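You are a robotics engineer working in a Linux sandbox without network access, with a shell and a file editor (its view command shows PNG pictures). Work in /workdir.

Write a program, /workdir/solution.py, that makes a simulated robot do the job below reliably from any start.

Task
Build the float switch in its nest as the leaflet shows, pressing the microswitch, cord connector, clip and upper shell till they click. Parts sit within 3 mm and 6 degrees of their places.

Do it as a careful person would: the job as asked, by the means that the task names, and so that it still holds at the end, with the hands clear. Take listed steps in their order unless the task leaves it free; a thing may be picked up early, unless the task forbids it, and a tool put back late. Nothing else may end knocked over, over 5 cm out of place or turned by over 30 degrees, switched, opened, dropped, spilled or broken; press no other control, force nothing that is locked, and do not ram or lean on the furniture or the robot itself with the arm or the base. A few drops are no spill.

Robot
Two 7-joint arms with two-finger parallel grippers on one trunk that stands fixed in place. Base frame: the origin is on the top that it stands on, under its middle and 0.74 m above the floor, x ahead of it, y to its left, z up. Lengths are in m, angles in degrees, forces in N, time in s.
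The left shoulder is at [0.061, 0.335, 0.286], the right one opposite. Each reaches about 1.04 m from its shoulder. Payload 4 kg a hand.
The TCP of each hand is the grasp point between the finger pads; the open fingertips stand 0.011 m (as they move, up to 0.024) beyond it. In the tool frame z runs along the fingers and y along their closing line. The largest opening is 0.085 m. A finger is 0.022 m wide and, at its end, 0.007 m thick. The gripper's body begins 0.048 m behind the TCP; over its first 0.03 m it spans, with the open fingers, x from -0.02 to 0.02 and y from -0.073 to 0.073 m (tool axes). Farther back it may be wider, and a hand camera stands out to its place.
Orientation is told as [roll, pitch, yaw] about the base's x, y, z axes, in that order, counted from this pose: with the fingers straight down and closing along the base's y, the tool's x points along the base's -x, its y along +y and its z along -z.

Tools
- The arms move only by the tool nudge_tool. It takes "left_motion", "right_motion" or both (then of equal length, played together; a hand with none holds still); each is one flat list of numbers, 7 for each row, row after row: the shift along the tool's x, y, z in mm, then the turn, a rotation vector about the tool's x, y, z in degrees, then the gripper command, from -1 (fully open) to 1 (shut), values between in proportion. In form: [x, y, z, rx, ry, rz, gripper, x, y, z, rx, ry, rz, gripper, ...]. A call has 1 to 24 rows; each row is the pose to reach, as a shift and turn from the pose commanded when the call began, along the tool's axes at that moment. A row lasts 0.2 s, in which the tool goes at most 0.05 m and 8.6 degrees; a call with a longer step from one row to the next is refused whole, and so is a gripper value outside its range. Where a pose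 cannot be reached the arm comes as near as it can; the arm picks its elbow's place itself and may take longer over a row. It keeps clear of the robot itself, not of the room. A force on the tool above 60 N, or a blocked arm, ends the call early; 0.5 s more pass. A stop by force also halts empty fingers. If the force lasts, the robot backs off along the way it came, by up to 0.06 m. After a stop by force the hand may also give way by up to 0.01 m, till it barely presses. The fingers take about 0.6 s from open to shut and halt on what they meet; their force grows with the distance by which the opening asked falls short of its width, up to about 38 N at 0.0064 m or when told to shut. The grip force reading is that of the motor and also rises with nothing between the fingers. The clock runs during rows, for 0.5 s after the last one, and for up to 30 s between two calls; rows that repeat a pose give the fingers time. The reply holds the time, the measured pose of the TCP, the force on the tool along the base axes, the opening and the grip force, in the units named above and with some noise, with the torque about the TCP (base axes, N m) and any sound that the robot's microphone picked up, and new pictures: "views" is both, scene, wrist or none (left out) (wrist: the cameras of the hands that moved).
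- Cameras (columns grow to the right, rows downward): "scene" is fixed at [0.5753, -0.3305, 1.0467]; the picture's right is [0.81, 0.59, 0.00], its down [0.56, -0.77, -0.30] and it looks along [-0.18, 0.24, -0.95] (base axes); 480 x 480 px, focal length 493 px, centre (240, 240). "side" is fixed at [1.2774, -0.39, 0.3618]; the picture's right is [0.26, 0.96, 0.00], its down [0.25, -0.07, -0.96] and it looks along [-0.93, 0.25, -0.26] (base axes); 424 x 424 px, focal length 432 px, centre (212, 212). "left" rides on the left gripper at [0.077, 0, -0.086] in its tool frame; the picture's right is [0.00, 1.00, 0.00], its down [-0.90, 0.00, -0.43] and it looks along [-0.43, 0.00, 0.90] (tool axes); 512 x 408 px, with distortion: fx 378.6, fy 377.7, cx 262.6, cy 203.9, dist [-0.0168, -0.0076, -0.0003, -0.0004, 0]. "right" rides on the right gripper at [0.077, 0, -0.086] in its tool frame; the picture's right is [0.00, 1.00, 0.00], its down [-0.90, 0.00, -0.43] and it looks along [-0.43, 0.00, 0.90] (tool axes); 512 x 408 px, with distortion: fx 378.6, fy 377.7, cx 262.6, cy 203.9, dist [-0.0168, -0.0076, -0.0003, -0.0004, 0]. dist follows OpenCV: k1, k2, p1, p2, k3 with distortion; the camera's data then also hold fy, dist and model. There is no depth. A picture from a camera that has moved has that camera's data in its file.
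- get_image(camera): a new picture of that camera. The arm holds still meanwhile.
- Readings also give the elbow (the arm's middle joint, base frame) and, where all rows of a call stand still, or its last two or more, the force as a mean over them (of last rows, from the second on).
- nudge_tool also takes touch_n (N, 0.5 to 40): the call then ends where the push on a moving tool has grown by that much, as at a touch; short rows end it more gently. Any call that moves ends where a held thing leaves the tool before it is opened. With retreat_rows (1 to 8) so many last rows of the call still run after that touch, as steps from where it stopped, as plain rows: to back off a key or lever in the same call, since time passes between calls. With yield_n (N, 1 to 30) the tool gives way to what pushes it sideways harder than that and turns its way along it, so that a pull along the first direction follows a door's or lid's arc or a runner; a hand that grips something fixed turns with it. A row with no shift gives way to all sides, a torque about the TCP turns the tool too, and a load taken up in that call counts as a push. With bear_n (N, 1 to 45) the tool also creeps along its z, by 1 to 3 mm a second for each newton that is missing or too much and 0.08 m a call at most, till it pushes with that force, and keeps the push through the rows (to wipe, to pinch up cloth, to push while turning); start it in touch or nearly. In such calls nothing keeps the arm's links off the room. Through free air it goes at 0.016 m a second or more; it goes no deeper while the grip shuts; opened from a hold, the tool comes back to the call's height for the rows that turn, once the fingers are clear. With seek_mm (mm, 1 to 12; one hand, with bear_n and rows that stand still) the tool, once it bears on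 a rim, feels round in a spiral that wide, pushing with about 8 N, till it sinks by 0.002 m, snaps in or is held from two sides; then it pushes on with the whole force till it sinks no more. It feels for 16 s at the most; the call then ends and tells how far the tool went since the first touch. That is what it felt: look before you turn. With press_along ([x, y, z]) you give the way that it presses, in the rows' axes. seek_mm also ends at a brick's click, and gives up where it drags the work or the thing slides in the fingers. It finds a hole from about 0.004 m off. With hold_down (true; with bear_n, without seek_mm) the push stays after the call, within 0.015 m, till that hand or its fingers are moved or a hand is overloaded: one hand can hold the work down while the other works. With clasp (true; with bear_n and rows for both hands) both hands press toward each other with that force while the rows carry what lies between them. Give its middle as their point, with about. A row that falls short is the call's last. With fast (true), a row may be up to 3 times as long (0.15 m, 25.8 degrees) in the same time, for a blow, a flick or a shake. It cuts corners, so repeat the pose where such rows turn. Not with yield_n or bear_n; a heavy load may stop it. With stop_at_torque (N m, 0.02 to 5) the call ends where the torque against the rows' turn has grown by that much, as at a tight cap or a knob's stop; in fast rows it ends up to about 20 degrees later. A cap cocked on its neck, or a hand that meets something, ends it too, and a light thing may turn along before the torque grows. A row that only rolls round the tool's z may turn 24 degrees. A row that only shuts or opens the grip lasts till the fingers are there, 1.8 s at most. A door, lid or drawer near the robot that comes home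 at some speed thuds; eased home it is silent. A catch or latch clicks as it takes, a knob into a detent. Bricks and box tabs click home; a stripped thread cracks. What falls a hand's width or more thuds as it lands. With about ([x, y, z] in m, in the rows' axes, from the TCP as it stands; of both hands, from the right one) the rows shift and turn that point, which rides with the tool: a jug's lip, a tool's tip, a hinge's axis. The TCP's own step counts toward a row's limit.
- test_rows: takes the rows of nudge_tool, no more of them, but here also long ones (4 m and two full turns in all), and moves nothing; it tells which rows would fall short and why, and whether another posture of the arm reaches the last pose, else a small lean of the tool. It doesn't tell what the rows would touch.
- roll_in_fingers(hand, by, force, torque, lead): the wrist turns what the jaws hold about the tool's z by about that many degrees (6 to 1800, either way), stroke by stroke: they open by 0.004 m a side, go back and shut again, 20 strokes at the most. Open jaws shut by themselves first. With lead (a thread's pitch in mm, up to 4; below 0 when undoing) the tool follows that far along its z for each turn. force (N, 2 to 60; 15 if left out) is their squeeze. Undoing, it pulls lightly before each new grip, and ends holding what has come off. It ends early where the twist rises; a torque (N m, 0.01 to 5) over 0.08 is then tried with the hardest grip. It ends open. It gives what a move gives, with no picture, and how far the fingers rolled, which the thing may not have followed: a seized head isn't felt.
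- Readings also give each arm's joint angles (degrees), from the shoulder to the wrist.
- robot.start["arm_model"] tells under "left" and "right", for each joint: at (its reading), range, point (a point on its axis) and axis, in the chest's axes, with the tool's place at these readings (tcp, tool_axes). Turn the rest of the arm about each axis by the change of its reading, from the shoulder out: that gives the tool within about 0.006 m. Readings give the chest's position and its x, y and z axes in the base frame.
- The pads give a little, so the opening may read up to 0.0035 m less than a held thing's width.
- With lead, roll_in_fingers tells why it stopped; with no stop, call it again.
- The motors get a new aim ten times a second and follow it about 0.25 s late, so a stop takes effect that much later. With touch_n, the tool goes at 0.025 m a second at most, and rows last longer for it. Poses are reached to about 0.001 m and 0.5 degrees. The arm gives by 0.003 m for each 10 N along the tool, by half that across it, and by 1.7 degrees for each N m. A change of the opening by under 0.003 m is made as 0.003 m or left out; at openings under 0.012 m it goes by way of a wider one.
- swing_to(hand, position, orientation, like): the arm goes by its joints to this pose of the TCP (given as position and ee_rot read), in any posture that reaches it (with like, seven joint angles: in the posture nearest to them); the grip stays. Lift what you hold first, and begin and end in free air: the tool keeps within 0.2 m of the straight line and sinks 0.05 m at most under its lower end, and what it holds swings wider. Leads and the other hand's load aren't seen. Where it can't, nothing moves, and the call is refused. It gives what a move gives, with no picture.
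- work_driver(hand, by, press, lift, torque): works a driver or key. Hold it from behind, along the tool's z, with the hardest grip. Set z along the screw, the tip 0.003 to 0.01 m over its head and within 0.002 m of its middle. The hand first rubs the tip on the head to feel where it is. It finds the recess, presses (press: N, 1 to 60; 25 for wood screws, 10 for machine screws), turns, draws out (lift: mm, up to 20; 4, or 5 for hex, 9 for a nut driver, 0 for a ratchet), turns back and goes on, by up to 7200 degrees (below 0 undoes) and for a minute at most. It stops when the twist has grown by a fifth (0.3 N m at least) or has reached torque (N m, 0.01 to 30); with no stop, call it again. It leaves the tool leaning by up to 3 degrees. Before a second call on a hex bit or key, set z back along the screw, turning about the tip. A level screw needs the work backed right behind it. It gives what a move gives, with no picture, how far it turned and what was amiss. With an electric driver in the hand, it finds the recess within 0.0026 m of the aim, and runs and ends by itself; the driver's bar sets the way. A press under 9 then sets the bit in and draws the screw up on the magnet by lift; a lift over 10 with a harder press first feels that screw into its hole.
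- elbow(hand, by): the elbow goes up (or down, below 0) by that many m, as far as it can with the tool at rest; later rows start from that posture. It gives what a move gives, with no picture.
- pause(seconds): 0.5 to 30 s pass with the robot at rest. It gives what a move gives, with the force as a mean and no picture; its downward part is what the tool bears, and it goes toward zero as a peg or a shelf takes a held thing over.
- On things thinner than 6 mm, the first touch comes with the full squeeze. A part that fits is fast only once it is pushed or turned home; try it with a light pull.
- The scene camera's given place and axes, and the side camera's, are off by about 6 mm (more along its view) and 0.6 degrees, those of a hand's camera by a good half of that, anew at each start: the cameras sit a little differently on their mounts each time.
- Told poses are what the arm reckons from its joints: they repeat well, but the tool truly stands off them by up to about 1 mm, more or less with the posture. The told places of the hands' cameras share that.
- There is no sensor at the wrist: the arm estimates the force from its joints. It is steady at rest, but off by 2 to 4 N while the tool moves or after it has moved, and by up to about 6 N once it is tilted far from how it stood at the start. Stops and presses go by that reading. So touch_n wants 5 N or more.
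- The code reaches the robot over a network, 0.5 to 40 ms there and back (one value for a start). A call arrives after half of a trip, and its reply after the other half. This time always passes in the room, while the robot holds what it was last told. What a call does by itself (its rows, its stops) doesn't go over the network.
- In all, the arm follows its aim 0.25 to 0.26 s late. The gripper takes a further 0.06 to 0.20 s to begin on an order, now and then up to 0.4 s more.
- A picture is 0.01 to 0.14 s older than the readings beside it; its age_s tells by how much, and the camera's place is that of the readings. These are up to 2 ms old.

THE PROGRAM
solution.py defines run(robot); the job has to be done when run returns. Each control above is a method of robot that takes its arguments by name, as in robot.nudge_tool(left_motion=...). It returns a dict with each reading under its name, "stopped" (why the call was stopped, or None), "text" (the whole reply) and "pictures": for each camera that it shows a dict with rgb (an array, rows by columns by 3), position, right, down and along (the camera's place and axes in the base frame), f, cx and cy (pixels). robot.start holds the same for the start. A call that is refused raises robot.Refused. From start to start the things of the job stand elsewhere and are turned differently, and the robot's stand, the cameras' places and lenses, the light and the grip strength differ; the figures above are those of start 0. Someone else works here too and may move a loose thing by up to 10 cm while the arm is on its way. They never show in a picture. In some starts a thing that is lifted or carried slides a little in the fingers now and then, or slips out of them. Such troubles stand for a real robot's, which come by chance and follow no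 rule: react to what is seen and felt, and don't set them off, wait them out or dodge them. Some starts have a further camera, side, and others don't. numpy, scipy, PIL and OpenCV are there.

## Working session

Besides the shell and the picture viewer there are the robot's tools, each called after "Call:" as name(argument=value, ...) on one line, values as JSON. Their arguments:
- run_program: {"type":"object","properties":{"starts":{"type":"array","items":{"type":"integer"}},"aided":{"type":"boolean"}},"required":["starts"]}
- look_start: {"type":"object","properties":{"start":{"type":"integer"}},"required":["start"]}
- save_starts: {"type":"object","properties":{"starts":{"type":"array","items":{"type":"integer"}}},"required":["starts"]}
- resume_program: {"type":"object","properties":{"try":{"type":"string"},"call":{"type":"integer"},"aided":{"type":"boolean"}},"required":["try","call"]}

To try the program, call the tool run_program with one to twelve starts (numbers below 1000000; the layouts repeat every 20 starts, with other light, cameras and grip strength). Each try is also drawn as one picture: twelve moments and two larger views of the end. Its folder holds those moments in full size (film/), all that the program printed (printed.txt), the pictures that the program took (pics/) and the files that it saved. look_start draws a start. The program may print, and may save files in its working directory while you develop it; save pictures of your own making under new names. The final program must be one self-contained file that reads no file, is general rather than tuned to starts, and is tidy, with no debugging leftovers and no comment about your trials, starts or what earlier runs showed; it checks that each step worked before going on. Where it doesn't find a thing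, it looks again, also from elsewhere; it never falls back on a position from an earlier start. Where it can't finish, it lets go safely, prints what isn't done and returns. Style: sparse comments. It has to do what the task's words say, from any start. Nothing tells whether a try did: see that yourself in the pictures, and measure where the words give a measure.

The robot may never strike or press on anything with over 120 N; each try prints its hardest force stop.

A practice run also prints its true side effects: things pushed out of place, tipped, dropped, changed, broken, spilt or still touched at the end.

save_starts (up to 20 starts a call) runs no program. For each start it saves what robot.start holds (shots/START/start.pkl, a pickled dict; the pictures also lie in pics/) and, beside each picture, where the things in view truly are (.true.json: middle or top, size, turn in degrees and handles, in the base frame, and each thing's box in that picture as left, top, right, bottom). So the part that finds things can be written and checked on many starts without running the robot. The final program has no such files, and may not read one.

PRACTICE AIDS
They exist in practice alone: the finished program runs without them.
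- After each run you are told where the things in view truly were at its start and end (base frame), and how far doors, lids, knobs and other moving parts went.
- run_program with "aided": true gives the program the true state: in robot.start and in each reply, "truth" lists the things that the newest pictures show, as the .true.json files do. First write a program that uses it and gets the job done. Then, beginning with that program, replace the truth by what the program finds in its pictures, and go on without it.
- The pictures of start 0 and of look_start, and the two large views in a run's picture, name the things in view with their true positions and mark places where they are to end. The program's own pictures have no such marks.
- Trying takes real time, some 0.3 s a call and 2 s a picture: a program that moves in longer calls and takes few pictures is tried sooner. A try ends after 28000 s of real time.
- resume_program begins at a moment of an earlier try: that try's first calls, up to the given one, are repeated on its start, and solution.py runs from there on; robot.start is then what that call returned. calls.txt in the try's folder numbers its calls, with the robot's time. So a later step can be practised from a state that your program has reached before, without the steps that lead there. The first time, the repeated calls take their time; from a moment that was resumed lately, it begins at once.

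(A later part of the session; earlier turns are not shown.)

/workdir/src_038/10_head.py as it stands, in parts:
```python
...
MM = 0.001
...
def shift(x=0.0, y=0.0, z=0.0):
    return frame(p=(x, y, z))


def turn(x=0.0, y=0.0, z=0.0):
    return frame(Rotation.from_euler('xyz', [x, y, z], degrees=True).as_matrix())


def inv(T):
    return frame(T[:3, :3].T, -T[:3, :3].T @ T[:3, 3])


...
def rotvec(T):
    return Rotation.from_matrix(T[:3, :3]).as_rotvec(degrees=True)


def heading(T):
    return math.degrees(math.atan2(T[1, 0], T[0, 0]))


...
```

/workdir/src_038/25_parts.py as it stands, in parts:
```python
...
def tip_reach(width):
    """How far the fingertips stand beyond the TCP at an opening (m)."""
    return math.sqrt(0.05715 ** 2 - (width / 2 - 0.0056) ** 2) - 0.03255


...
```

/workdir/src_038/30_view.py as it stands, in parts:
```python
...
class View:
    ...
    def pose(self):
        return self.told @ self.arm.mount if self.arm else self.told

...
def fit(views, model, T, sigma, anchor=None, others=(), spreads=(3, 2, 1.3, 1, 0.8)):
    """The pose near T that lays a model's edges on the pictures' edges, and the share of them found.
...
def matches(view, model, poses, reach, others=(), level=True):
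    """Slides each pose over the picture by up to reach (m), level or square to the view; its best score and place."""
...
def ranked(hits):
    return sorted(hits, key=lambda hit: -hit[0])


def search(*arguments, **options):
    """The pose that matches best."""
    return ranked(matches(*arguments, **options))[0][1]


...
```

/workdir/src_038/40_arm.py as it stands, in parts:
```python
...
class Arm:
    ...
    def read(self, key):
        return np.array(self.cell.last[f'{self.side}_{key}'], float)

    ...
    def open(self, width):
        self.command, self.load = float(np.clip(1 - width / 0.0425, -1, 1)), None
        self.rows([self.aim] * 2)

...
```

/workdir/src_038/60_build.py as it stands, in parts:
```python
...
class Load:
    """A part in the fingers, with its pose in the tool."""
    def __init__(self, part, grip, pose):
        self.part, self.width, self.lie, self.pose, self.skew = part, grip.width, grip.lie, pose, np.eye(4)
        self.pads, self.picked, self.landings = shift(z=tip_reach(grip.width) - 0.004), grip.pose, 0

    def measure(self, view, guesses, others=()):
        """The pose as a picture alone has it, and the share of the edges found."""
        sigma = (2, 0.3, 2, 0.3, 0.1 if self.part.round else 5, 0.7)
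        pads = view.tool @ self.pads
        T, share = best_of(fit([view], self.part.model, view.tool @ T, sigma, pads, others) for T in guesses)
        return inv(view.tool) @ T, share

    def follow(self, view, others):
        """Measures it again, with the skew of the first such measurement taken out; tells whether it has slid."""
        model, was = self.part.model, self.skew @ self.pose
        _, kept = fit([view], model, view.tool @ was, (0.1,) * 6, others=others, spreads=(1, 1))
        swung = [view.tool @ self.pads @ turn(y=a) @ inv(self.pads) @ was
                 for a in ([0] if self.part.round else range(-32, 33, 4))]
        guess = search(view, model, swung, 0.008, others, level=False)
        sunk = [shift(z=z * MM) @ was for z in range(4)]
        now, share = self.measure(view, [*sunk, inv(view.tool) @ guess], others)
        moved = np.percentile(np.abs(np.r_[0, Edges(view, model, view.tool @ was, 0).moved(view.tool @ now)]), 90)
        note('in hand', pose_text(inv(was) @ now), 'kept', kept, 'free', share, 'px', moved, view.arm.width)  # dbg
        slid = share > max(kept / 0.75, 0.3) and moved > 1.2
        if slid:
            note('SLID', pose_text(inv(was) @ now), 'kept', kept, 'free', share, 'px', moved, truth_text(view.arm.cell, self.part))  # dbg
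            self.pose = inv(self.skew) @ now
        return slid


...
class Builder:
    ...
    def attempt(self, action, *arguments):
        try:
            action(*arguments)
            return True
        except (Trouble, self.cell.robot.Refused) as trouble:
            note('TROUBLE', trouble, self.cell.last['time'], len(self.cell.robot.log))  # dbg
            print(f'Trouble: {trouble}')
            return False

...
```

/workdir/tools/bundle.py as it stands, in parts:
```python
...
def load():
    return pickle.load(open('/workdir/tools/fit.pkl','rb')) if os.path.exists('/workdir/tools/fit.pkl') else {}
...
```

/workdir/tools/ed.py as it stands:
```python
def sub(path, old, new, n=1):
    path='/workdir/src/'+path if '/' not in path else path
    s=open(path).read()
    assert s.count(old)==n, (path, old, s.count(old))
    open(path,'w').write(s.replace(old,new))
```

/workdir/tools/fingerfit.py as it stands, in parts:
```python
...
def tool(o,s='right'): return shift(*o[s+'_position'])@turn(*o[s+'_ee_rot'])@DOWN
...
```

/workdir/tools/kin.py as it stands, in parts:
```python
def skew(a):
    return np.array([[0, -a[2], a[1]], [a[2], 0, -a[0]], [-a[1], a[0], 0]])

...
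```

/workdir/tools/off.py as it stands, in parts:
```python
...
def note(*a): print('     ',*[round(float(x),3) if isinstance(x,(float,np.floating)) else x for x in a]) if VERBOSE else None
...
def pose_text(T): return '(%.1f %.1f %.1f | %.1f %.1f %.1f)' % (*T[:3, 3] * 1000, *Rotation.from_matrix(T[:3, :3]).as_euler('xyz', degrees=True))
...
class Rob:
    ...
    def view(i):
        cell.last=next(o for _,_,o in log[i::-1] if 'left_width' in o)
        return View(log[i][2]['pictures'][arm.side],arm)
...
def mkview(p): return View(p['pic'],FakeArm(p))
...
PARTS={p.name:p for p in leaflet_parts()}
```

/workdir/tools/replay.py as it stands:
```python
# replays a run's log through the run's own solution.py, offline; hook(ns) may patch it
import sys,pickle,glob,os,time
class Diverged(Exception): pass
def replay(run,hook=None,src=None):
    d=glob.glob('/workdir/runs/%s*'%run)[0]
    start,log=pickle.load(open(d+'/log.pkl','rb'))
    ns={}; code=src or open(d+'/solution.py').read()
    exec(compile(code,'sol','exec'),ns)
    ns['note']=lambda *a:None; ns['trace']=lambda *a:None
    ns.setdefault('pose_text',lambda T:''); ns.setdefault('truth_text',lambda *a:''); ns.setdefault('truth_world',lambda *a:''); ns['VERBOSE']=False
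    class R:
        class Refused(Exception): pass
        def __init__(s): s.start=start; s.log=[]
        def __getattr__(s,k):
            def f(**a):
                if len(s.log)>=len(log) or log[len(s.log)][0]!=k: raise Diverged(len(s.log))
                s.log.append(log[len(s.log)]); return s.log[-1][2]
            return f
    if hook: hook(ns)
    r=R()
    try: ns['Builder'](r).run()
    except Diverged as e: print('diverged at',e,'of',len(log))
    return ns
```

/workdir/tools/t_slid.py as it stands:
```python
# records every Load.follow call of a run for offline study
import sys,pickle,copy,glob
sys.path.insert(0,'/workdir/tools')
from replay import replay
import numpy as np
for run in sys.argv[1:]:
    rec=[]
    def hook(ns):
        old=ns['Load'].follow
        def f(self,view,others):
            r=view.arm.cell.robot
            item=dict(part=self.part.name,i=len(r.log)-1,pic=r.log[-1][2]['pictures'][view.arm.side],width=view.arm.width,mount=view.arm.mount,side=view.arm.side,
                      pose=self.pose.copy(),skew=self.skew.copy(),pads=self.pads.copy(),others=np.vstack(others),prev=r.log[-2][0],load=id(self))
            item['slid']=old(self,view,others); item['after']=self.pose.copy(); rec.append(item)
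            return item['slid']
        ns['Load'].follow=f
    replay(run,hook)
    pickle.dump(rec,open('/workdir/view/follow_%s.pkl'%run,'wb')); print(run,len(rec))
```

```bash
cd /workdir && sed -n 1,95p src/25_parts.py; for s in 038_start71 038_start77 038_start78 037_start58; do echo "== $s"; sed -n '/===== upper shell/,$p' runs/$s/notes.txt | grep -v "^in hand\|^push\|stopped in row\|^recog\|^track" | cut -c1-170; done
```

```text
# ---------------------------------------------------------------- the job's things (mm)
# Each stands on z = 0 with +x toward the cord's end of the float.

SHELL = (-24.85, 26.35, 32.95, 17.9)
SIDES = (-1, 1)
REVERSIBLE = ('microswitch', 'cord connector', 'striker')


def nest_solids():
    return [box(-79.6, 89.6, -49.7, 49.7, 0.2, 7.2), box(58, 70.7, -7.7, 7.7, 7.8, 13.5),
            wall(SHELL, [(0.7, 7.8), (6.15, 7.8), (6.15, 12.7), (2.15, 12.7), (0.7, 10.8)])]


def lower_shell_solids():
    solids = [wall(SHELL, [(-3, 0), (0, 0), (0, 13.8), (-3, 13.8)], notch=5),
              loft([level(egg(SHELL, -0.5), 0.1), level(egg(SHELL, -0.5), 3.9)]),
              box(15.2, 31, -12.85, 12.85, 3.9, 9.9), box(-44.4, -41.3, -8, 8, 3.9, 8.9)]
    for s in SIDES:
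        solids += [box(-32.9, -6.9, s * 14, s * 17, 3.9, 8.9), box(5.7, 8.6, s * 5, s * 13, 3.9, 8.9),
                   loft([level(circle(26, s * 9.5, r, 12), z) for r, z in ((1.35, 9.9), (1.35, 15.3), (0.5, 17))])]
    return solids


def switch_solids():
    solids = [box(-7.85, 7.85, -13.85, 13.85, 0, 10.3), box(-10.4, -7.85, -2.9, 2.9, 2.7, 7.4)]
    for s in SIDES:
        solids += [box(7.85, 12, s * 2.7, s * 7.3, 4, 4.8),
                   loft([level(circle(3, s * 9.45, 1.95, 10), z) for z in (-0.02, 10.32)])]
    return solids


def connector_solids():
    sockets = [loft([np.insert(circle(s * 3.5, 8, 2.5, 10), 0, x, axis=1) for x in (14.5, 15.45)]) for s in SIDES]
    return [rounded_box(-2.55, 15, -7.9, 7.9, 0, 16, 1.8), box(-11.85, -2.6, -4.2, 4.2, 0, 16),
            box(-13.9, -11.85, -6.35, 6.35, 0, 16)] + sockets


def cage_solids():
    def flared(outline):
        return loft([level(outline(flare), z) for flare, z in ((0, 2.3), (0, 14.3), (1.1, 16))])
    solids = [box(-23, 23, -13.5, 13.5, 0, 2.3), flared(lambda f: oblong(-23, -19.5 - f, -11.1, 11.1))]
    for s in SIDES:
        solids += [flared(lambda f: oblong(-23, 23, *sorted((s * (10 + f), s * 13.5)))),
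                   flared(lambda f: oblong(19.4, 23, *sorted((s * (3.6 + f), s * 10))))]
    return solids


def striker_solids():
    return [box(-7.35, -2.55, -9.1, 9.1, 0.2, 19.7), box(-2.55, 7.8, -2.95, 2.95, 0.2, 19.7)]


def clip_solids():
    solids = [box(-22.9, 22.9, -13.35, 13.35, 13.1, 15.6)]
    for s in SIDES:
        solids += [box(-12, 12, s * 13.9, s * 16.7, 0, 16), box(-22.9, 22.9, s * 10.4, s * 13.35, 4.5, 13.1),
                   box(23.35, 26, s * 4.4, s * 10, 0, 16), box(-26, -23.35, s * 4.4, s * 10, 0, 16)]
    return solids


def upper_shell_solids():
    shape = (-24.9, 28.95, 32.8, 20.4)
    dome = [level(egg(shape, 7.8 * (math.cos(a) - 1)), 20 + 8.7 * math.sin(a)) for a in np.radians(range(0, 91, 15))]
    rim = [(-5.4, 4.2), (-1.4, 4.2), (-1.4, 0), (0, 0), (0, 13), (-5.4, 13)]
    return [wall(shape, rim, notch=4.9), loft([level(egg(shape), 13)] + dome)]


class Part:
    """A part: how it looks, how it is held and where it belongs.

    place is its x and z in the lower shell, grip the x of the fingertips and their usual and greatest height,
    colour its mean over a disc of radius core, press the x at which a part that snaps is pushed home,
    entry how far along x from its place it has the most room on the way down.
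    """

    def __init__(self, name, model, place, grip, width, colour, core, press=None, entry=0, turns=(0,)):
        self.name, self.model, self.turns = name, model, turns
        self.place = shift(place[0] * MM, 0, place[1] * MM)
        self.grip_x, self.grip_z, self.grip_limit = np.multiply(grip, MM)
        self.width, self.core, self.entry, self.colour = width * MM, core * MM, entry * MM, np.array(colour)
        self.press = None if press is None else np.array([press * MM, 0, model.high[2]])
        self.radius = np.linalg.norm(model.vertices[:, :2], axis=1).max()
        self.round = isinstance(model, MirrorBall)
        self.least = 0.18 if self.round else 0.4
        self.flip = shift(z=model.low[2] + model.high[2]) @ turn(x=180) if name in REVERSIBLE else None
        self.half_turn = shift(*model.middle) @ turn(z=180) @ shift(*-model.middle)
        self.printed, self.small = name == 'microswitch', self.radius < 0.035 and not self.round
        self.pose, self.spot, self.top = None, None, UP
        self.loose, self.astray, self.misses, self.steps = press is not None, False, 0, 0

    def lose(self, spot):
        """From now on the part may lie anyhow, somewhere near a spot."""
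        self.pose, self.spot, self.top, self.astray = None, spot * [1, 1, 0], UP, True

    def lies(self):
        """All the ways in which it can rest on the bench, with its middle over the origin."""
== 038_start71
===== upper shell 330.4 218
grasp (0, 0) True left width 0.057 lie None
gripped (637.3 -1.6 -0.2 | 0.0 -0.4 47.2) 0.862 width 0.057 in hand (0.1 -0.1 0.4 | 0.1 -0.7 -0.4)
nest moved (0.8 0.2 0.4 | 0.0 0.0 -0.0) 0.73 / lower shell (-0.7 -0.2 -0.0 | 0.0 -0.0 -0.2) 0.67 / ball cage (-0.5 0.1 -0.0 | 0.0 -0.0 -0.0) 0.33
hover error (0.2 0.2 56.5 | 0.1 -0.1 0.3)
nest moved (-0.3 -0.2 0.2 | -0.0 0.0 -0.0) 0.73 / lower shell (-0.7 -0.4 0.0 | 0.0 -0.0 -0.1) 0.52 / ball cage (-0.3 0.3 -0.0 | 0.0 0.0 -0.1) 0.00
hover error (0.5 0.3 25.1 | 0.1 0.0 -0.2)
SLID (0.2 -0.1 1.2 | 0.1 -3.2 -0.2) kept 0.571 free 0.911 px 1.621 
down (0.6 -0.3 5.5 | 0.2 -3.6 -0.4) [-1.5  2.5 10.1] proud 8.599
nest moved (0.2 0.2 -0.4 | 0.0 0.0 0.0) 0.70 / lower shell (-0.8 -0.1 -0.0 | -0.0 -0.0 -0.3) 0.74 / ball cage (-0.3 0.3 -0.0 | -0.0 0.0 -0.1) 0.00
hover error (0.4 -0.8 23.3 | 0.2 -3.2 -0.2)
nest moved (0.1 -0.2 0.4 | 0.0 0.0 -0.0) 0.72 / lower shell (-0.9 -0.0 0.0 | -0.0 0.0 -0.2) 0.54 / ball cage (-0.3 0.3 -0.0 | 0.0 0.0 -0.1) 0.00
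hover error (0.4 -0.2 25.5 | -0.1 0.0 0.0)
down (0.5 -0.3 1.8 | -0.1 0.0 0.0) [ 0.5 -1.   4. ] proud 1.852
nest moved (-0.1 0.1 -0.5 | -0.0 0.0 0.0) 0.71 / lower shell (-0.9 -0.0 0.0 | 0.0 0.0 -0.2) 0.00 / ball cage (-0.3 0.3 -0.0 | -0.0 0.0 -0.1) 0.00
built upper shell (0.1 -0.2 2.3 | 0.3 -1.3 0.0) 0.777 
press touch (0.3 -0.2 -1.3 | 0.0 0.0 0.1) [ 0.6 -0.7  1.6]
   [nudge_tool t=403.8] heard: snap
ALL DONE
END sim time 411.7 calls 262 real 366
== 038_start77
===== upper shell 360.5 234
grasp (0, 0) True right width 0.057 lie None
gripped (488.5 29.8 0.5 | -0.0 -0.3 -61.7) 0.889 width 0.057 in hand (0.3 -0.2 0.3 | -0.0 -0.5 -0.6)
nest moved (0.0 -1.1 -0.0 | 0.0 0.0 0.1) 0.72 / lower shell (-0.6 -0.0 0.0 | 0.0 0.0 -0.2) 0.64 / ball cage (-0.6 -0.3 -0.0 | -0.0 -0.0 0.1) 0.42
hover error (-0.1 1.9 56.9 | -0.0 -0.1 0.1)
nest moved (-0.0 -0.3 -0.5 | -0.0 0.0 -0.1) 0.72 / lower shell (-0.6 -0.1 0.0 | 0.0 0.0 -0.2) 0.53 / ball cage (-0.3 -0.3 0.0 | -0.0 0.0 0.0) 0.06
hover error (0.4 0.3 25.9 | -0.1 -0.0 0.1)
SLID (0.5 0.1 1.0 | 0.1 -3.7 0.0) kept 0.621 free 0.89 px 1.229 
down (0.3 0.2 5.4 | -0.1 -4.0 0.1) [1.6 1.6 2. ] proud 8.745
nest moved (-0.1 0.2 0.0 | 0.0 0.0 -0.0) 0.72 / lower shell (-0.4 0.2 0.0 | 0.0 0.0 -0.4) 0.53 / ball cage (-0.3 -0.4 0.0 | -0.0 0.0 0.1) 0.00
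hover error (0.2 0.0 27.0 | 0.0 -4.0 0.3)
nest moved (0.2 -0.3 0.2 | 0.0 0.0 0.0) 0.73 / lower shell (-0.4 0.2 0.0 | 0.0 -0.0 -0.4) 0.54 / ball cage (-0.3 -0.4 0.0 | -0.0 0.0 0.1) 0.00
hover error (0.3 0.2 27.1 | -0.2 -0.4 0.3)
down (0.5 0.3 4.5 | -0.3 -0.8 0.2) [0.2 1.9 1.8] proud 5.244
NOTE resync (0.2 0.8 -2.2 | 0.2 -0.8 -0.2)
nest moved (-0.0 0.1 -0.2 | 0.0 0.0 0.0) 0.73 / lower shell (-0.1 0.1 0.0 | -0.0 0.0 -0.4) 0.48 / ball cage (-0.3 -0.4 0.0 | 0.0 0.0 0.1) 0.00
hover error (-0.7 1.0 30.4 | -0.2 -0.7 0.3)
nest moved (0.0 -0.3 0.1 | 0.0 0.0 -0.0) 0.73 / lower shell (-0.2 0.1 0.0 | 0.0 -0.0 -0.4) 0.52 / ball cage (-0.3 -0.4 0.0 | -0.0 0.0 0.1) 0.00
hover error (0.3 -0.6 24.4 | -0.1 0.0 0.3)
down (0.7 -0.2 18.0 | -0.2 -0.1 0.3) [0.3 0.6 1.3] proud 18.171
nest moved (-0.1 0.2 -0.2 | 0.0 0.0 0.0) 0.75 / lower shell (-0.0 0.3 0.0 | -0.0 -0.0 -0.4) 0.59 / ball cage (-0.2 -0.3 0.0 | 0.0 0.0 0.0) 0.06
hover error (1.5 -0.6 31.1 | -0.1 -0.1 0.4)
nest moved (0.1 0.1 0.2 | 0.0 0.0 -0.0) 0.72 / lower shell (-0.2 0.2 -0.0 | 0.0 -0.0 -0.4) 0.44 / ball cage (-0.3 -0.4 0.0 | 0.0 0.0 0.1) 0.00
hover error (0.7 0.1 25.4 | -0.1 -0.0 0.3)
down (-0.1 0.1 2.1 | -0.2 0.1 0.3) [2.5 1.  5.6] proud 2.307
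nest moved (-0.2 0.2 -0.3 | 0.0 0.0 0.0) 0.75 / lower shell (-0.2 0.2 -0.0 | 0.0 0.0 -0.4) 0.00 / ball cage (-0.3 -0.4 0.0 | 0.0 0.0 0.1) 0.00
built upper shell (-0.4 0.3 1.5 | 0.1 -1.2 0.2) 0.902 
press touch (-0.3 -0.3 -1.2 | 0.0 -0.1 0.1) [0.8 1.5 0.9]
   [nudge_tool t=447.1] heard: snap
ALL DONE
END sim time 455.7 calls 291 real 425
== 038_start78
===== upper shell 341.9 221
grasp (0, 0) True right width 0.057 lie None
gripped (314.7 -426.7 -0.1 | -0.1 -0.1 11.4) 0.879 width 0.057 in hand (0.2 0.3 -0.1 | -0.1 -0.2 0.8)
nest moved (-1.8 0.3 -0.6 | -0.0 -0.0 -0.0) 0.79 / lower shell (-0.6 0.2 0.0 | 0.0 -0.0 -0.1) 0.76 / ball cage (-0.4 0.2 -0.0 | 0.0 -0.0 0.9) 0.46
hover error (2.2 -0.3 57.2 | -0.1 -0.1 -0.2)
nest moved (0.0 -0.2 -0.1 | 0.0 -0.0 -0.1) 0.81 / lower shell (-0.8 0.2 0.0 | 0.0 -0.0 -0.1) 0.56 / ball cage (-0.4 0.2 0.0 | -0.0 0.0 0.9) 0.02
hover error (0.6 -0.3 25.0 | -0.2 -0.1 -0.1)
SLID (0.4 -0.2 1.7 | 0.0 -3.9 -0.5) kept 0.617 free 0.929 px 1.974 
down (0.9 -0.5 6.0 | -0.1 -4.2 -0.6) [0.1 0.1 1.3] proud 9.498
nest moved (-0.0 0.1 0.0 | 0.0 -0.0 -0.0) 0.81 / lower shell (-0.2 0.0 0.0 | 0.0 0.0 -0.1) 0.68 / ball cage (-0.4 0.2 -0.0 | 0.0 0.0 0.9) 0.00
hover error (-0.0 -0.5 26.9 | -0.1 -4.0 -0.7)
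nest moved (0.1 -0.0 0.0 | 0.0 -0.0 0.0) 0.80 / lower shell (-0.1 0.1 0.0 | 0.0 0.0 -0.1) 0.66 / ball cage (-0.4 0.2 -0.0 | 0.0 0.0 0.9) 0.00
hover error (0.8 -0.5 25.7 | 0.0 -0.1 -0.3)
down (-0.0 0.3 2.5 | 0.1 -0.2 -0.3) [-0.2 -0.8  1.8] proud 2.67
nest moved (0.2 0.0 0.1 | 0.0 -0.0 -0.0) 0.79 / lower shell (-0.1 0.1 -0.0 | -0.0 0.0 -0.1) 0.00 / ball cage (-0.4 0.2 -0.0 | -0.0 0.0 0.9) 0.00
built upper shell (-0.1 0.2 1.9 | 0.4 -0.9 -0.2) 0.953 
press touch (0.8 0.1 -0.8 | -0.1 -0.1 0.2) [ 1.  -0.9  1.3]
   [nudge_tool t=407.5] heard: snap
ALL DONE
END sim time 416.2 calls 261 real 372
== 037_start58
===== upper shell 319.3 217
grasp (0, 0) True right width 0.057 lie None
gripped (313.9 -426.7 -0.2 | -0.1 -0.1 11.3) 0.877 width 0.057 in hand (0.0 0.2 -0.0 | -0.1 -0.3 0.4)
nest moved (0.2 -0.1 0.0 | 0.0 0.0 0.0) 0.78 / lower shell (-0.6 -0.1 0.0 | 0.0 0.0 0.5) 0.75 / ball cage (0.2 -0.0 -0.0 | 0.0 -0.0 0.2) 0.72
hover error (0.3 -0.0 56.5 | -0.2 -0.0 -0.2)
nest moved (-0.3 0.1 0.1 | 0.0 0.0 -0.0) 0.78 / lower shell (-0.6 -0.1 0.0 | 0.0 0.0 0.5) 0.73 / ball cage (0.2 0.1 -0.0 | -0.0 -0.0 0.2) 0.08
hover error (1.1 -0.1 25.5 | -0.2 0.0 -0.1)
SLID (0.4 -0.2 1.3 | 0.0 -3.3 -0.4) kept 0.647 free 0.932 px 1.537 
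down (0.9 -0.1 6.1 | -0.1 -3.4 -0.6) [ 0.  -0.2  2.5] proud 9.001
nest moved (0.0 -0.1 0.0 | 0.0 0.0 -0.0) 0.87 / lower shell (-0.6 -0.0 0.0 | 0.0 0.0 0.4) 0.63 / ball cage (0.2 -0.0 -0.0 | -0.0 -0.0 0.2) 0.01
hover error (0.7 -0.3 27.8 | -0.1 -3.3 -0.5)
nest moved (-0.0 0.4 -0.3 | 0.0 0.0 0.0) 0.76 / lower shell (-0.6 -0.0 0.0 | 0.0 0.0 0.4) 0.71 / ball cage (0.2 -0.0 0.0 | -0.0 0.0 0.2) 0.00
hover error (0.2 -0.4 25.6 | 0.2 0.1 -0.2)
down (-0.1 0.2 2.5 | 0.1 0.1 -0.1) [ 1.2 -0.6  1.7] proud 2.572
nest moved (0.1 -0.3 0.2 | 0.0 0.0 0.0) 0.76 / lower shell (-0.6 -0.0 -0.0 | -0.0 0.0 0.4) 0.00 / ball cage (0.2 -0.0 0.0 | 0.0 0.0 0.2) 0.00
built upper shell (0.1 0.4 1.9 | 0.1 -0.6 -0.3) 0.946 
press touch (0.4 0.3 -1.1 | -0.3 0.1 0.2) [ 0.7 -1.2  0.6]
   [nudge_tool t=382.2] heard: snap
ALL DONE
END sim time 390.7 calls 255 real 343
```

```bash
cd /workdir && sed -n '/===== cord/,/===== ball cage/p' runs/038_start70/notes.txt | grep -v "^nest\|^push\|stopped in row\|^recog\|^track\|^hover" | cut -c1-150; export OMP_NUM_THREADS=1 OPENBLAS_NUM_THREADS=1; ls runs | grep -E "^038" | xargs -P 2 -n 1 python3 tools/t_slid.py 2>&1 | grep -v "float switch\|Trouble" | tr '\n' ';'
```

```text
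===== cord connector 99.5 69
grasp (0, 0) True left width 0.016 lie None
gripped (508.1 103.4 0.0 | -0.0 -0.1 -126.6) 0.529 width 0.016 in hand (-0.3 0.1 0.0 | -0.0 -0.1 -0.1)
in hand (0.2 -0.0 0.2 | 0.0 -0.0 0.1) kept 0.594 free 0.607 px 0.223 0.016
in hand (-0.4 -0.0 -0.3 | -0.0 0.9 0.1) kept 0.613 free 0.64 px 0.28 0.016
in hand (-0.2 -0.0 -0.1 | 0.0 0.9 -0.0) kept 0.635 free 0.656 px 0.25 0.016
in hand (-0.9 -0.1 2.4 | -0.0 8.2 0.1) kept 0.329 free 0.516 px 6.052 0.016
SLID (-0.9 -0.1 2.4 | -0.0 8.2 0.1) kept 0.329 free 0.516 px 6.052 
down (-1.1 -0.2 1.9 | -0.1 8.5 -0.1) [ 0.1 -1.5  1.8] proud 3.783
in hand (0.1 0.0 -0.2 | -0.0 -1.1 0.1) kept 0.549 free 0.576 px 0.564 0.016
in hand (0.5 -0.0 -1.5 | 0.0 -6.4 0.0) kept 0.495 free 0.648 px 2.773 0.016
in hand (0.2 -0.0 -1.1 | 0.0 -3.6 -0.0) kept 0.524 free 0.616 px 1.786 0.016
down (-0.4 -0.3 10.2 | 0.1 0.1 -0.1) [-1.  -0.1  2.9] proud 10.254
in hand (0.1 -0.1 -0.4 | -0.0 -1.6 0.1) kept 0.492 free 0.528 px 0.884 0.016
in hand (0.5 0.0 -1.4 | 0.0 -6.3 -0.1) kept 0.508 free 0.63 px 2.753 0.016
in hand (0.1 0.0 -0.9 | 0.0 -2.8 -0.1) kept 0.516 free 0.591 px 1.494 0.016
down (-0.5 -0.2 10.4 | 0.2 0.1 0.0) [-2.  -1.   2.6] proud 10.427
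in hand (0.1 -0.0 -0.6 | 0.0 -1.7 -0.1) kept 0.507 free 0.57 px 1.021 0.016
in hand (-0.5 0.1 -2.3 | 0.0 -3.2 -0.2) kept 0.481 free 0.508 px 2.75 0.016
in hand (0.1 -0.0 -0.9 | -0.0 -2.5 -0.0) kept 0.505 free 0.56 px 1.319 0.016
down (0.3 -0.7 3.9 | -0.0 0.4 0.0) [-1.3  0.2  7.4] proud 4.025
in hand (0.9 -0.1 2.1 | -0.0 -0.6 0.1) kept 0.486 free 0.556 px 2.131 0.016
in hand (0.5 -0.0 -1.4 | 0.0 -6.2 -0.0) kept 0.494 free 0.638 px 2.679 0.016
in hand (0.6 -0.0 1.9 | -0.0 0.6 0.0) kept 0.494 free 0.587 px 2.432 0.016
down (-0.4 -0.3 5.3 | 0.2 0.2 0.0) [-1.2  0.5  1.8] proud 5.379
in hand (-0.4 0.1 -2.4 | 0.0 -3.8 -0.2) kept 0.514 free 0.56 px 2.925 0.016
in hand (0.4 -0.1 -1.4 | -0.0 -6.0 0.1) kept 0.494 free 0.628 px 2.605 0.016
in hand (0.1 -0.0 -1.1 | 0.0 -3.2 -0.0) kept 0.521 free 0.614 px 1.677 0.016
down (0.1 -0.4 10.6 | 0.1 0.1 -0.0) [-1.1  0.3  3.4] proud 10.623
in hand (1.2 -0.0 1.9 | -0.0 -2.1 0.1) kept 0.514 free 0.584 px 1.733 0.016
in hand (0.5 -0.0 -1.3 | 0.0 -6.1 -0.1) kept 0.515 free 0.643 px 2.586 0.016
in hand (0.1 0.0 -1.3 | 0.0 -3.8 -0.1) kept 0.5 free 0.635 px 2.014 0.016
down (-0.1 -0.2 10.8 | 0.2 0.1 -0.0) [ 0.6 -0.5  2.5] proud 10.819
in hand (1.1 -0.0 2.1 | -0.0 -1.3 0.1) kept 0.504 free 0.611 px 1.812 0.016
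in hand (-0.1 -0.0 -1.9 | -0.0 -4.4 0.0) kept 0.489 free 0.591 px 2.671 0.016
in hand (0.5 -0.0 1.8 | -0.0 0.4 -0.0) kept 0.499 free 0.588 px 2.297 0.016
down (-0.2 -0.3 5.4 | -0.0 0.4 0.1) [1.9 0.1 1.9] proud 5.514
TROUBLE the cord connector does not go in 187.1 138
===== cord connector 187.1 138
set down at (483.5 -150.4 0.0 | 0.0 0.0 -0.0)
in hand (0.4 0.0 -1.7 | 0.0 -6.8 -0.1) kept 0.493 free 0.691 px 3.05 0.016
SLID (0.4 0.0 -1.7 | 0.0 -6.8 -0.1) kept 0.493 free 0.691 px 3.05 
in hand (0.1 0.0 0.1 | -0.0 0.0 -0.0) kept 0.673 free 0.675 px 0.051 0.016
===== cord connector 198.3 145
grasp (0, 0) True right width 0.016 lie None
mount right [-0.558   2.7645  2.8713] [ 0.1075 -0.1637 -0.1565] 0.77
mount right [-0.4715  2.573   2.5171] [ 0.0605 -0.2091 -0.1601] 0.809
mount right [-0.465   2.8506  3.2703] [ 0.137  -0.1924 -0.1036] 0.792
mount right [-0.4711  2.6818  2.6928] [ 0.1094 -0.1933 -0.117 ] 0.823
gripped (484.8 -150.3 -0.5 | 0.0 -0.2 -0.0) 0.788 width 0.016 in hand (-0.1 -0.0 -0.6 | -0.1 -0.4 0.1)
in hand (0.2 -0.0 0.2 | 0.0 -0.0 -0.1) kept 0.857 free 0.858 px 0.175 0.016
in hand (0.1 -0.0 0.0 | 0.0 0.0 -0.0) kept 0.866 free 0.868 px 0.121 0.016
in hand (0.2 -0.0 0.2 | 0.0 -0.0 0.0) kept 0.821 free 0.825 px 0.167 0.016
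in hand (-0.0 -0.0 0.0 | 0.0 0.3 0.0) kept 0.84 free 0.845 px 0.106 0.016
down (0.8 0.1 1.6 | 0.1 -0.3 0.1) [2.8 0.1 5.3] proud 1.722
built cord connector (0.1 -0.0 1.0 | 0.0 0.4 0.1) 0.798 
press touch (0.2 0.1 -0.6 | 0.1 -0.1 -0.0) [0.7 0.7 3.5]
   [nudge_tool t=248.0] heard: snap
===== ball cage 252.2 186
038_start62 32;038_start69 32;038_start67 33;038_start71 35;038_start70 57;038_start72 32;038_start73 33;diverged at 221 of 261;038_start74 28;diverged at 135 of 329;038_start75 12;038_start77 41;038_start78 35;038_start79 38;
```

```bash
cd /workdir && python3 - <<'E'
exec(open('tools/ed.py').read())
sub('src/60_build.py',"""        self.pads, self.picked, self.landings = shift(z=tip_reach(grip.width) - 0.004), grip.pose, 0
""","""        self.pads, self.picked, self.landings = shift(z=tip_reach(grip.width) - 0.004), grip.pose, 0
        self.earlier = []
""")
sub('src/60_build.py',"""        swung = [view.tool @ self.pads @ turn(y=a) @ inv(self.pads) @ was
                 for a in ([0] if self.part.round else range(-32, 33, 4))]
        guess = search(view, model, swung, 0.008, others, level=False)
        sunk = [shift(z=z * MM) @ was for z in range(4)]
        now, share = self.measure(view, [*sunk, inv(view.tool) @ guess], others)
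""","""        swung = [view.tool @ self.pads @ turn(y=a) @ inv(self.pads) @ was
                 for a in ([0] if self.part.round else range(-32, 33, 4))]
        guesses = [inv(view.tool) @ T for _, T in ranked(matches(view, model, swung, 0.008, others, level=False))[:3]]
        guesses += [shift(z=z * MM) @ T for T in [was, *self.earlier[:1]] for z in range(-1, 4)]
        now, share = self.measure(view, guesses, others)
""")
sub('src/60_build.py',"""        slid = share > max(kept / 0.75, 0.3) and moved > 1.2
""","""        slid = share > max(kept / (0.87 if self.earlier else 0.75), 0.3) and moved > 1.2
""")
sub('src/60_build.py',"""            self.pose = inv(self.skew) @ now
""","""            self.pose = inv(self.skew) @ now
            self.earlier.append(was)
""")
E
cat > tools/t_slid5.py <<'E'
exec(open('/workdir/tools/off.py').read())
VERBOSE=False
for f in sys.argv[1:]:
    rec=pickle.load(open(f,'rb')); out=[]
    for key,grp in itertools.groupby(rec,key=lambda r:(r['load'],r['part'],r['skew'].tobytes())):
        grp=list(grp); r=grp[0]; P=PARTS[r['part']]
        L=Load.__new__(Load); L.part,L.pads,L.skew,L.pose,L.earlier=P,r['pads'],r['skew'],r['pose'],[]
        ref=r['pose']; lines=[]; diff=False
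        for r in grp:
            if len(P.turns)>1 and abs(heading(inv(L.pose)@r['pose']))>90:
                L.pose=L.pose@turn(z=180); ref=ref@turn(z=180)
            v=mkview(r); s=L.follow(v,[r['others']])
            k=fit([v],P.model,v.tool@L.skew@L.pose,(0.1,)*6,others=[r['others']],spreads=(1,1))[1]
            k0=fit([v],P.model,v.tool@L.skew@r['after'],(0.1,)*6,others=[r['others']],spreads=(1,1))[1]
            d=inv(L.pose)@r['after']
            diff|=np.linalg.norm(d[:3,3])>0.0005 or np.linalg.norm(rotvec(d))>1
            if s or r['slid']: lines.append('   %d %s old %d %.2f %s new %d %.2f %s'%(r['i'],r['prev'][:5],r['slid'],k0,pose_text(inv(ref)@r['after']),s,k,pose_text(inv(ref)@L.pose)))
        if diff: out+= ['%s %s (%d looks)'%(f[12:-4],P.name,len(grp))]+lines
    if out: print('\n'.join(out))
E
export OMP_NUM_THREADS=1 OPENBLAS_NUM_THREADS=1; time (ls view/follow_*.pkl | xargs -P 2 -n 1 python3 tools/t_slid5.py)
```

```text
036_start33 cord connector (4 looks)
   93 swing old 1 0.72 (0.9 -0.0 -2.0 | 0.0 -2.5 -0.0) new 1 0.72 (0.9 -0.0 -2.1 | 0.0 -2.3 -0.0)
   98 nudge old 0 0.53 (0.9 -0.0 -2.0 | 0.0 -2.5 -0.0) new 1 0.64 (-1.1 -0.0 -0.2 | -0.0 -0.1 0.0)
036_start54 steel ball (5 looks)
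   183 nudge old 1 0.43 (-0.7 -0.3 0.5 | -0.0 -0.0 0.0) new 1 0.43 (-0.7 -0.3 0.5 | -0.0 -0.0 0.0)
   188 nudge old 0 0.33 (-0.7 -0.3 0.5 | -0.0 -0.0 0.0) new 1 0.43 (0.7 0.0 0.9 | -0.0 0.0 0.0)
037_start58 striker (4 looks)
   156 swing old 1 0.79 (-0.5 -0.1 -0.0 | 0.1 2.7 -0.1) new 1 0.80 (-0.7 -0.1 0.5 | 0.1 2.5 -0.1)
037_start65 cord connector (4 looks)
   95 swing old 1 0.74 (0.2 -0.1 -1.9 | -0.0 -1.8 0.1) new 1 0.75 (-0.2 -0.1 -2.3 | -0.0 -1.2 0.1)
037_start67 cord connector (27 looks)
   108 swing old 1 0.55 (0.8 -0.0 1.3 | -0.0 3.3 -0.1) new 1 0.68 (0.4 -0.0 -1.1 | -0.0 -0.4 -0.1)
   155 nudge old 1 0.67 (1.6 -0.0 2.8 | -0.0 6.1 0.1) new 0 0.63 (0.4 -0.0 -1.1 | -0.0 -0.4 -0.1)
   166 swing old 1 0.71 (0.6 -0.0 -0.9 | -0.1 -0.8 -0.1) new 0 0.72 (0.4 -0.0 -1.1 | -0.0 -0.4 -0.1)
037_start67 clip (5 looks)
   318 nudge old 1 0.62 (0.2 -0.0 -2.2 | -0.0 -0.1 0.1) new 1 0.63 (-0.3 -0.1 -2.7 | -0.0 0.3 0.0)
038_start69 steel ball (4 looks)
   171 nudge old 0 0.29 (0.0 0.0 0.0 | 0.0 0.0 0.0) new 1 0.38 (-0.0 -0.0 0.7 | 0.0 -0.0 0.0)
   175 nudge old 0 0.40 (0.0 0.0 0.0 | 0.0 0.0 0.0) new 1 0.48 (0.6 -0.0 -1.2 | -0.0 -0.0 0.0)
038_start70 cord connector (27 looks)
   87 nudge old 1 0.52 (-0.9 -0.1 2.4 | -0.0 8.2 0.1) new 1 0.65 (-0.9 -0.0 0.9 | -0.0 2.8 -0.0)
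   140 swing old 1 0.69 (-0.8 -0.1 0.7 | -0.0 1.5 -0.0) new 0 0.67 (-0.9 -0.0 0.9 | -0.0 2.8 -0.0)
038_start79 microswitch (4 looks)
   61 swing old 1 0.67 (0.4 -0.0 -2.3 | 0.0 -3.8 0.1) new 1 0.67 (0.8 -0.0 -1.7 | 0.0 -3.9 0.1)
real	3m3.173s
user	5m47.834s
sys	0m4.774s
```

```bash
cd /workdir && python3 - <<'E'
exec(open('tools/ed.py').read())
sub('src/60_build.py',"""        self.pads, self.picked, self.landings = shift(z=tip_reach(grip.width) - 0.004), grip.pose, 0
        self.earlier = []
""","""        self.pads, self.picked = shift(z=tip_reach(grip.width) - 0.004), grip.pose
        self.slides, self.landings = [], 0
""")
sub('src/60_build.py',"""        guesses += [shift(z=z * MM) @ T for T in [was, *self.earlier[:1]] for z in range(-1, 4)]
""","""        guesses += [shift(z=z * MM) @ inv(slide) @ was for slide in [np.eye(4), *self.slides[-1:]] for z in range(-1, 4)]
""")
sub('src/60_build.py',"0.87 if self.earlier else","0.87 if self.slides else")
sub('src/60_build.py',"""            self.earlier.append(was)
""","""            self.slides.append(now @ inv(was))
""")
sub('tools/t_slid5.py',"L.earlier","L.slides")
E
awk 'length>120 && !/# dbg/{print FILENAME": "FNR": "length}' src/*.py; sed -n 12,45p src/60_build.py
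export OMP_NUM_THREADS=1 OPENBLAS_NUM_THREADS=1; ls view/follow_03{7_start67,8_start70,7_start62,8_start77}.pkl | xargs -P 2 -n 1 python3 tools/t_slid5.py
sed -n '/===== steel/,/===== clip/p' runs/038_start70/notes.txt | cut -c1-170;  sed -n '/===== lower/,/===== micro/p' runs/038_start73/notes.txt | cut -c1-170
```

```text
src/60_build.py: 34: 121
class Load:
    """A part in the fingers, with its pose in the tool."""

    def __init__(self, part, grip, pose):
        self.part, self.width, self.lie, self.pose, self.skew = part, grip.width, grip.lie, pose, np.eye(4)
        self.pads, self.picked = shift(z=tip_reach(grip.width) - 0.004), grip.pose
        self.slides, self.landings = [], 0

    def measure(self, view, guesses, others=()):
        """The pose as a picture alone has it, and the share of the edges found."""
        sigma = (2, 0.3, 2, 0.3, 0.1 if self.part.round else 5, 0.7)
        pads = view.tool @ self.pads
        T, share = best_of(fit([view], self.part.model, view.tool @ T, sigma, pads, others) for T in guesses)
        return inv(view.tool) @ T, share

    def follow(self, view, others):
        """Measures it again, with the skew of the first such measurement taken out; tells whether it has slid."""
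        model, was = self.part.model, self.skew @ self.pose
        _, kept = fit([view], model, view.tool @ was, (0.1,) * 6, others=others, spreads=(1, 1))
        swung = [view.tool @ self.pads @ turn(y=a) @ inv(self.pads) @ was
                 for a in ([0] if self.part.round else range(-32, 33, 4))]
        guesses = [inv(view.tool) @ T for _, T in ranked(matches(view, model, swung, 0.008, others, level=False))[:3]]
        guesses += [shift(z=z * MM) @ inv(slide) @ was for slide in [np.eye(4), *self.slides[-1:]] for z in range(-1, 4)]
        now, share = self.measure(view, guesses, others)
        moved = np.percentile(np.abs(np.r_[0, Edges(view, model, view.tool @ was, 0).moved(view.tool @ now)]), 90)
        note('in hand', pose_text(inv(was) @ now), 'kept', kept, 'free', share, 'px', moved, view.arm.width)  # dbg
        slid = share > max(kept / (0.87 if self.slides else 0.75), 0.3) and moved > 1.2
        if slid:
            note('SLID', pose_text(inv(was) @ now), 'kept', kept, 'free', share, 'px', moved, truth_text(view.arm.cell, self.part))  # dbg
            self.pose = inv(self.skew) @ now
            self.slides.append(now @ inv(was))
        return slid


037_start67 cord connector (27 looks)
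   108 swing old 1 0.55 (0.8 -0.0 1.3 | -0.0 3.3 -0.1) new 1 0.68 (0.4 -0.0 -1.1 | -0.0 -0.4 -0.1)
   155 nudge old 1 0.67 (1.6 -0.0 2.8 | -0.0 6.1 0.1) new 0 0.63 (0.4 -0.0 -1.1 | -0.0 -0.4 -0.1)
   166 swing old 1 0.71 (0.6 -0.0 -0.9 | -0.1 -0.8 -0.1) new 0 0.72 (0.4 -0.0 -1.1 | -0.0 -0.4 -0.1)
037_start67 clip (5 looks)
   318 nudge old 1 0.62 (0.2 -0.0 -2.2 | -0.0 -0.1 0.1) new 1 0.63 (-0.3 -0.1 -2.7 | -0.0 0.3 0.0)
038_start70 cord connector (27 looks)
   87 nudge old 1 0.52 (-0.9 -0.1 2.4 | -0.0 8.2 0.1) new 1 0.65 (-0.9 -0.0 0.9 | -0.0 2.8 -0.0)
   140 swing old 1 0.69 (-0.8 -0.1 0.7 | -0.0 1.5 -0.0) new 0 0.67 (-0.9 -0.0 0.9 | -0.0 2.8 -0.0)
===== steel ball 310.7 230
recognise steel ball 0.507 (361.8 -33.2 -0.0 | -0.0 0.0 3.8) colour 1.249
grasp (0, 0) True right width 0.019 lie None
track (361.9 -33.1 -0.1 | 0.0 0.0 0.3) 0.517
track (361.9 -33.5 -0.0 | -0.0 0.0 -3.8) 0.489
gripped (361.8 -32.9 -0.0 | -0.0 0.0 0.0) 0.403 width 0.019 in hand (0.0 0.2 0.3 | -0.1 0.1 0.1)
in hand (1.4 -0.0 -3.1 | -0.0 0.0 -0.0) kept 0.437 free 0.5 px 2.581 0.019
in hand (-0.1 -0.0 -0.8 | -0.0 0.0 -0.0) kept 0.378 free 0.455 px 1.546 0.019
nest moved (0.5 -0.1 0.2 | 0.0 -0.0 -0.1) 0.82 / lower shell (-0.5 0.3 0.0 | -0.0 0.0 0.4) 0.86 / ball cage (-0.1 0.4 0.0 | 0.0 -0.0 -0.1) 0.72
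hover error (-0.3 0.3 48.1 | -0.1 0.0 -0.3)
   [nudge_tool t=325.4] heard: thud / stopped in row 5 (right hand): the held thing left the tool; the commanded pose is now the measured one
TROUBLE the steel ball slipped out of the fingers 325.4 245
===== steel ball 325.4 245
guesses steel ball [3.65, 3.18, 2.41, 1.76, 1.33, 1.3, 1.29, 1.28]
astray steel ball score 6.539 share 0.554 [431.3 -49.1  26.1] yaw -0.0 lean 0.0 
astray took 0.365 views 248 250
===== clip 334.5 251
===== lower shell 17.7 15
recognise lower shell 0.767 (205.3 -54.1 0.4 | -0.0 0.0 39.1) colour 1.911
recognise cord connector 0.735 (308.8 -59.1 0.0 | 0.0 -0.0 162.9) colour 2.485
grasp (0, 0) True left width 0.052 lie None
track (204.8 -54.1 0.8 | -0.0 0.0 39.0) 0.769
track (204.7 -53.8 0.7 | -0.0 0.0 39.0) 0.704
gripped (204.4 -53.3 0.6 | 0.0 0.1 39.2) 0.666 width 0.052 in hand (0.3 0.1 -0.4 | 0.2 0.1 0.2)
   [nudge_tool t=36.1] stopped in row 4 (left hand): the held thing left the tool; the commanded pose is now the measured one
TROUBLE the lower shell slipped out of the fingers 36.1 26
===== lower shell 36.1 26
guesses lower shell [10.07, 8.43, 7.04, 6.83, 6.73, 6.66, 6.45, 5.79]
astray lower shell score 29.688 share 0.747 [202.5 -55.3   9.1] yaw 39.406 lean 0.01 
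astray took 4.051 views 29 31
recognise cord connector 0.645 (308.8 -57.3 -0.0 | -0.0 -0.0 167.7) colour 1.568
grasp (0, 0) True left width 0.052 lie None
track (203.0 -55.1 0.8 | -0.0 -0.0 39.4) 0.765
track (202.8 -55.4 0.8 | -0.0 0.0 39.4) 0.694
gripped (203.0 -55.6 0.6 | -0.1 0.2 39.7) 0.645 width 0.052 in hand (-0.2 0.1 -0.4 | 0.1 0.1 0.1)
   [nudge_tool t=64.0] stopped in row 4 (left hand): the held thing left the tool; the commanded pose is now the measured one
TROUBLE the lower shell slipped out of the fingers 64.0 41
===== lower shell 64.0 41
guesses lower shell [10.14, 8.48, 6.99, 6.97, 6.85, 6.55, 6.54, 5.83]
astray lower shell score 30.0 share 0.752 [197.3 -58.4   9.2] yaw 39.555 lean 0.015 
astray took 3.916 views 43 45
grasp (0, 0) True left width 0.052 lie None
track (197.4 -58.1 0.7 | -0.0 0.0 39.5) 0.766
track (197.8 -57.9 0.6 | -0.0 0.0 39.6) 0.699
gripped (197.7 -58.2 0.5 | -0.0 0.1 39.4) 0.623 width 0.052 in hand (-0.2 0.0 -0.2 | 0.2 0.3 -0.1)
in hand (-0.0 -0.0 -0.1 | -0.1 -0.0 0.0) kept 0.626 free 0.63 px 0.332 0.052
in hand (0.1 -0.0 -0.2 | -0.1 -0.0 -0.0) kept 0.64 free 0.649 px 0.255 0.052
nest moved (-0.3 -0.1 -0.1 | 0.0 -0.0 0.0) 0.74
hover error (0.3 0.6 53.2 | 0.0 0.0 -0.1)
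in hand (0.1 0.0 -0.1 | 0.0 0.0 0.0) kept 0.631 free 0.636 px 0.156 0.052
nest moved (0.2 -0.1 0.1 | 0.0 0.0 0.0) 0.77
hover error (-0.1 0.4 8.3 | 0.0 0.1 -0.1)
in hand (-0.2 0.0 0.1 | 0.0 0.1 0.0) kept 0.693 free 0.701 px 0.197 0.052
down (0.2 -0.2 0.3 | -0.0 -0.0 -0.1) [-1.6  1.5  6.3] proud 0.349
nest moved (-0.1 0.0 0.1 | 0.0 -0.1 -0.0) 0.78 / lower shell (0.2 -0.2 0.1 | -0.0 0.0 0.1) 0.76
built lower shell (-0.2 -0.3 0.5 | -0.2 0.3 0.1) 0.774 
===== microswitch 104.5 66
```

```bash
cd /workdir && python3 - <<'E'
exec(open('tools/ed.py').read())
sub('src/60_build.py',"""        guesses = [inv(view.tool) @ T for _, T in ranked(matches(view, model, swung, 0.008, others, level=False))[:3]]
        guesses += [shift(z=z * MM) @ inv(slide) @ was for slide in [np.eye(4), *self.slides[-1:]] for z in range(-1, 4)]
        now, share = self.measure(view, guesses, others)
""","""        hits = ranked(matches(view, model, swung, 0.008, others, level=False))
        sunk = [shift(z=z * MM) @ inv(slide) @ was for slide in [np.eye(4), *self.slides[-1:]] for z in range(-1, 4)]
        now, share = self.measure(view, sunk + [inv(view.tool) @ T for _, T in hits[:3]], others)
""")
sub('src/60_build.py',"except (Trouble, self.cell.robot.Refused) as trouble:","except (Trouble, ValueError, self.cell.robot.Refused) as trouble:")
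sub('src/60_build.py',"note('TROUBLE', trouble, ","note('TROUBLE', repr(trouble), ")
E
awk 'length>120 && !/# dbg/{print FILENAME": "FNR": "length}' src/*.py; python3 tools/build.py; cp -r src src_039
```

```text
1951 lines
```

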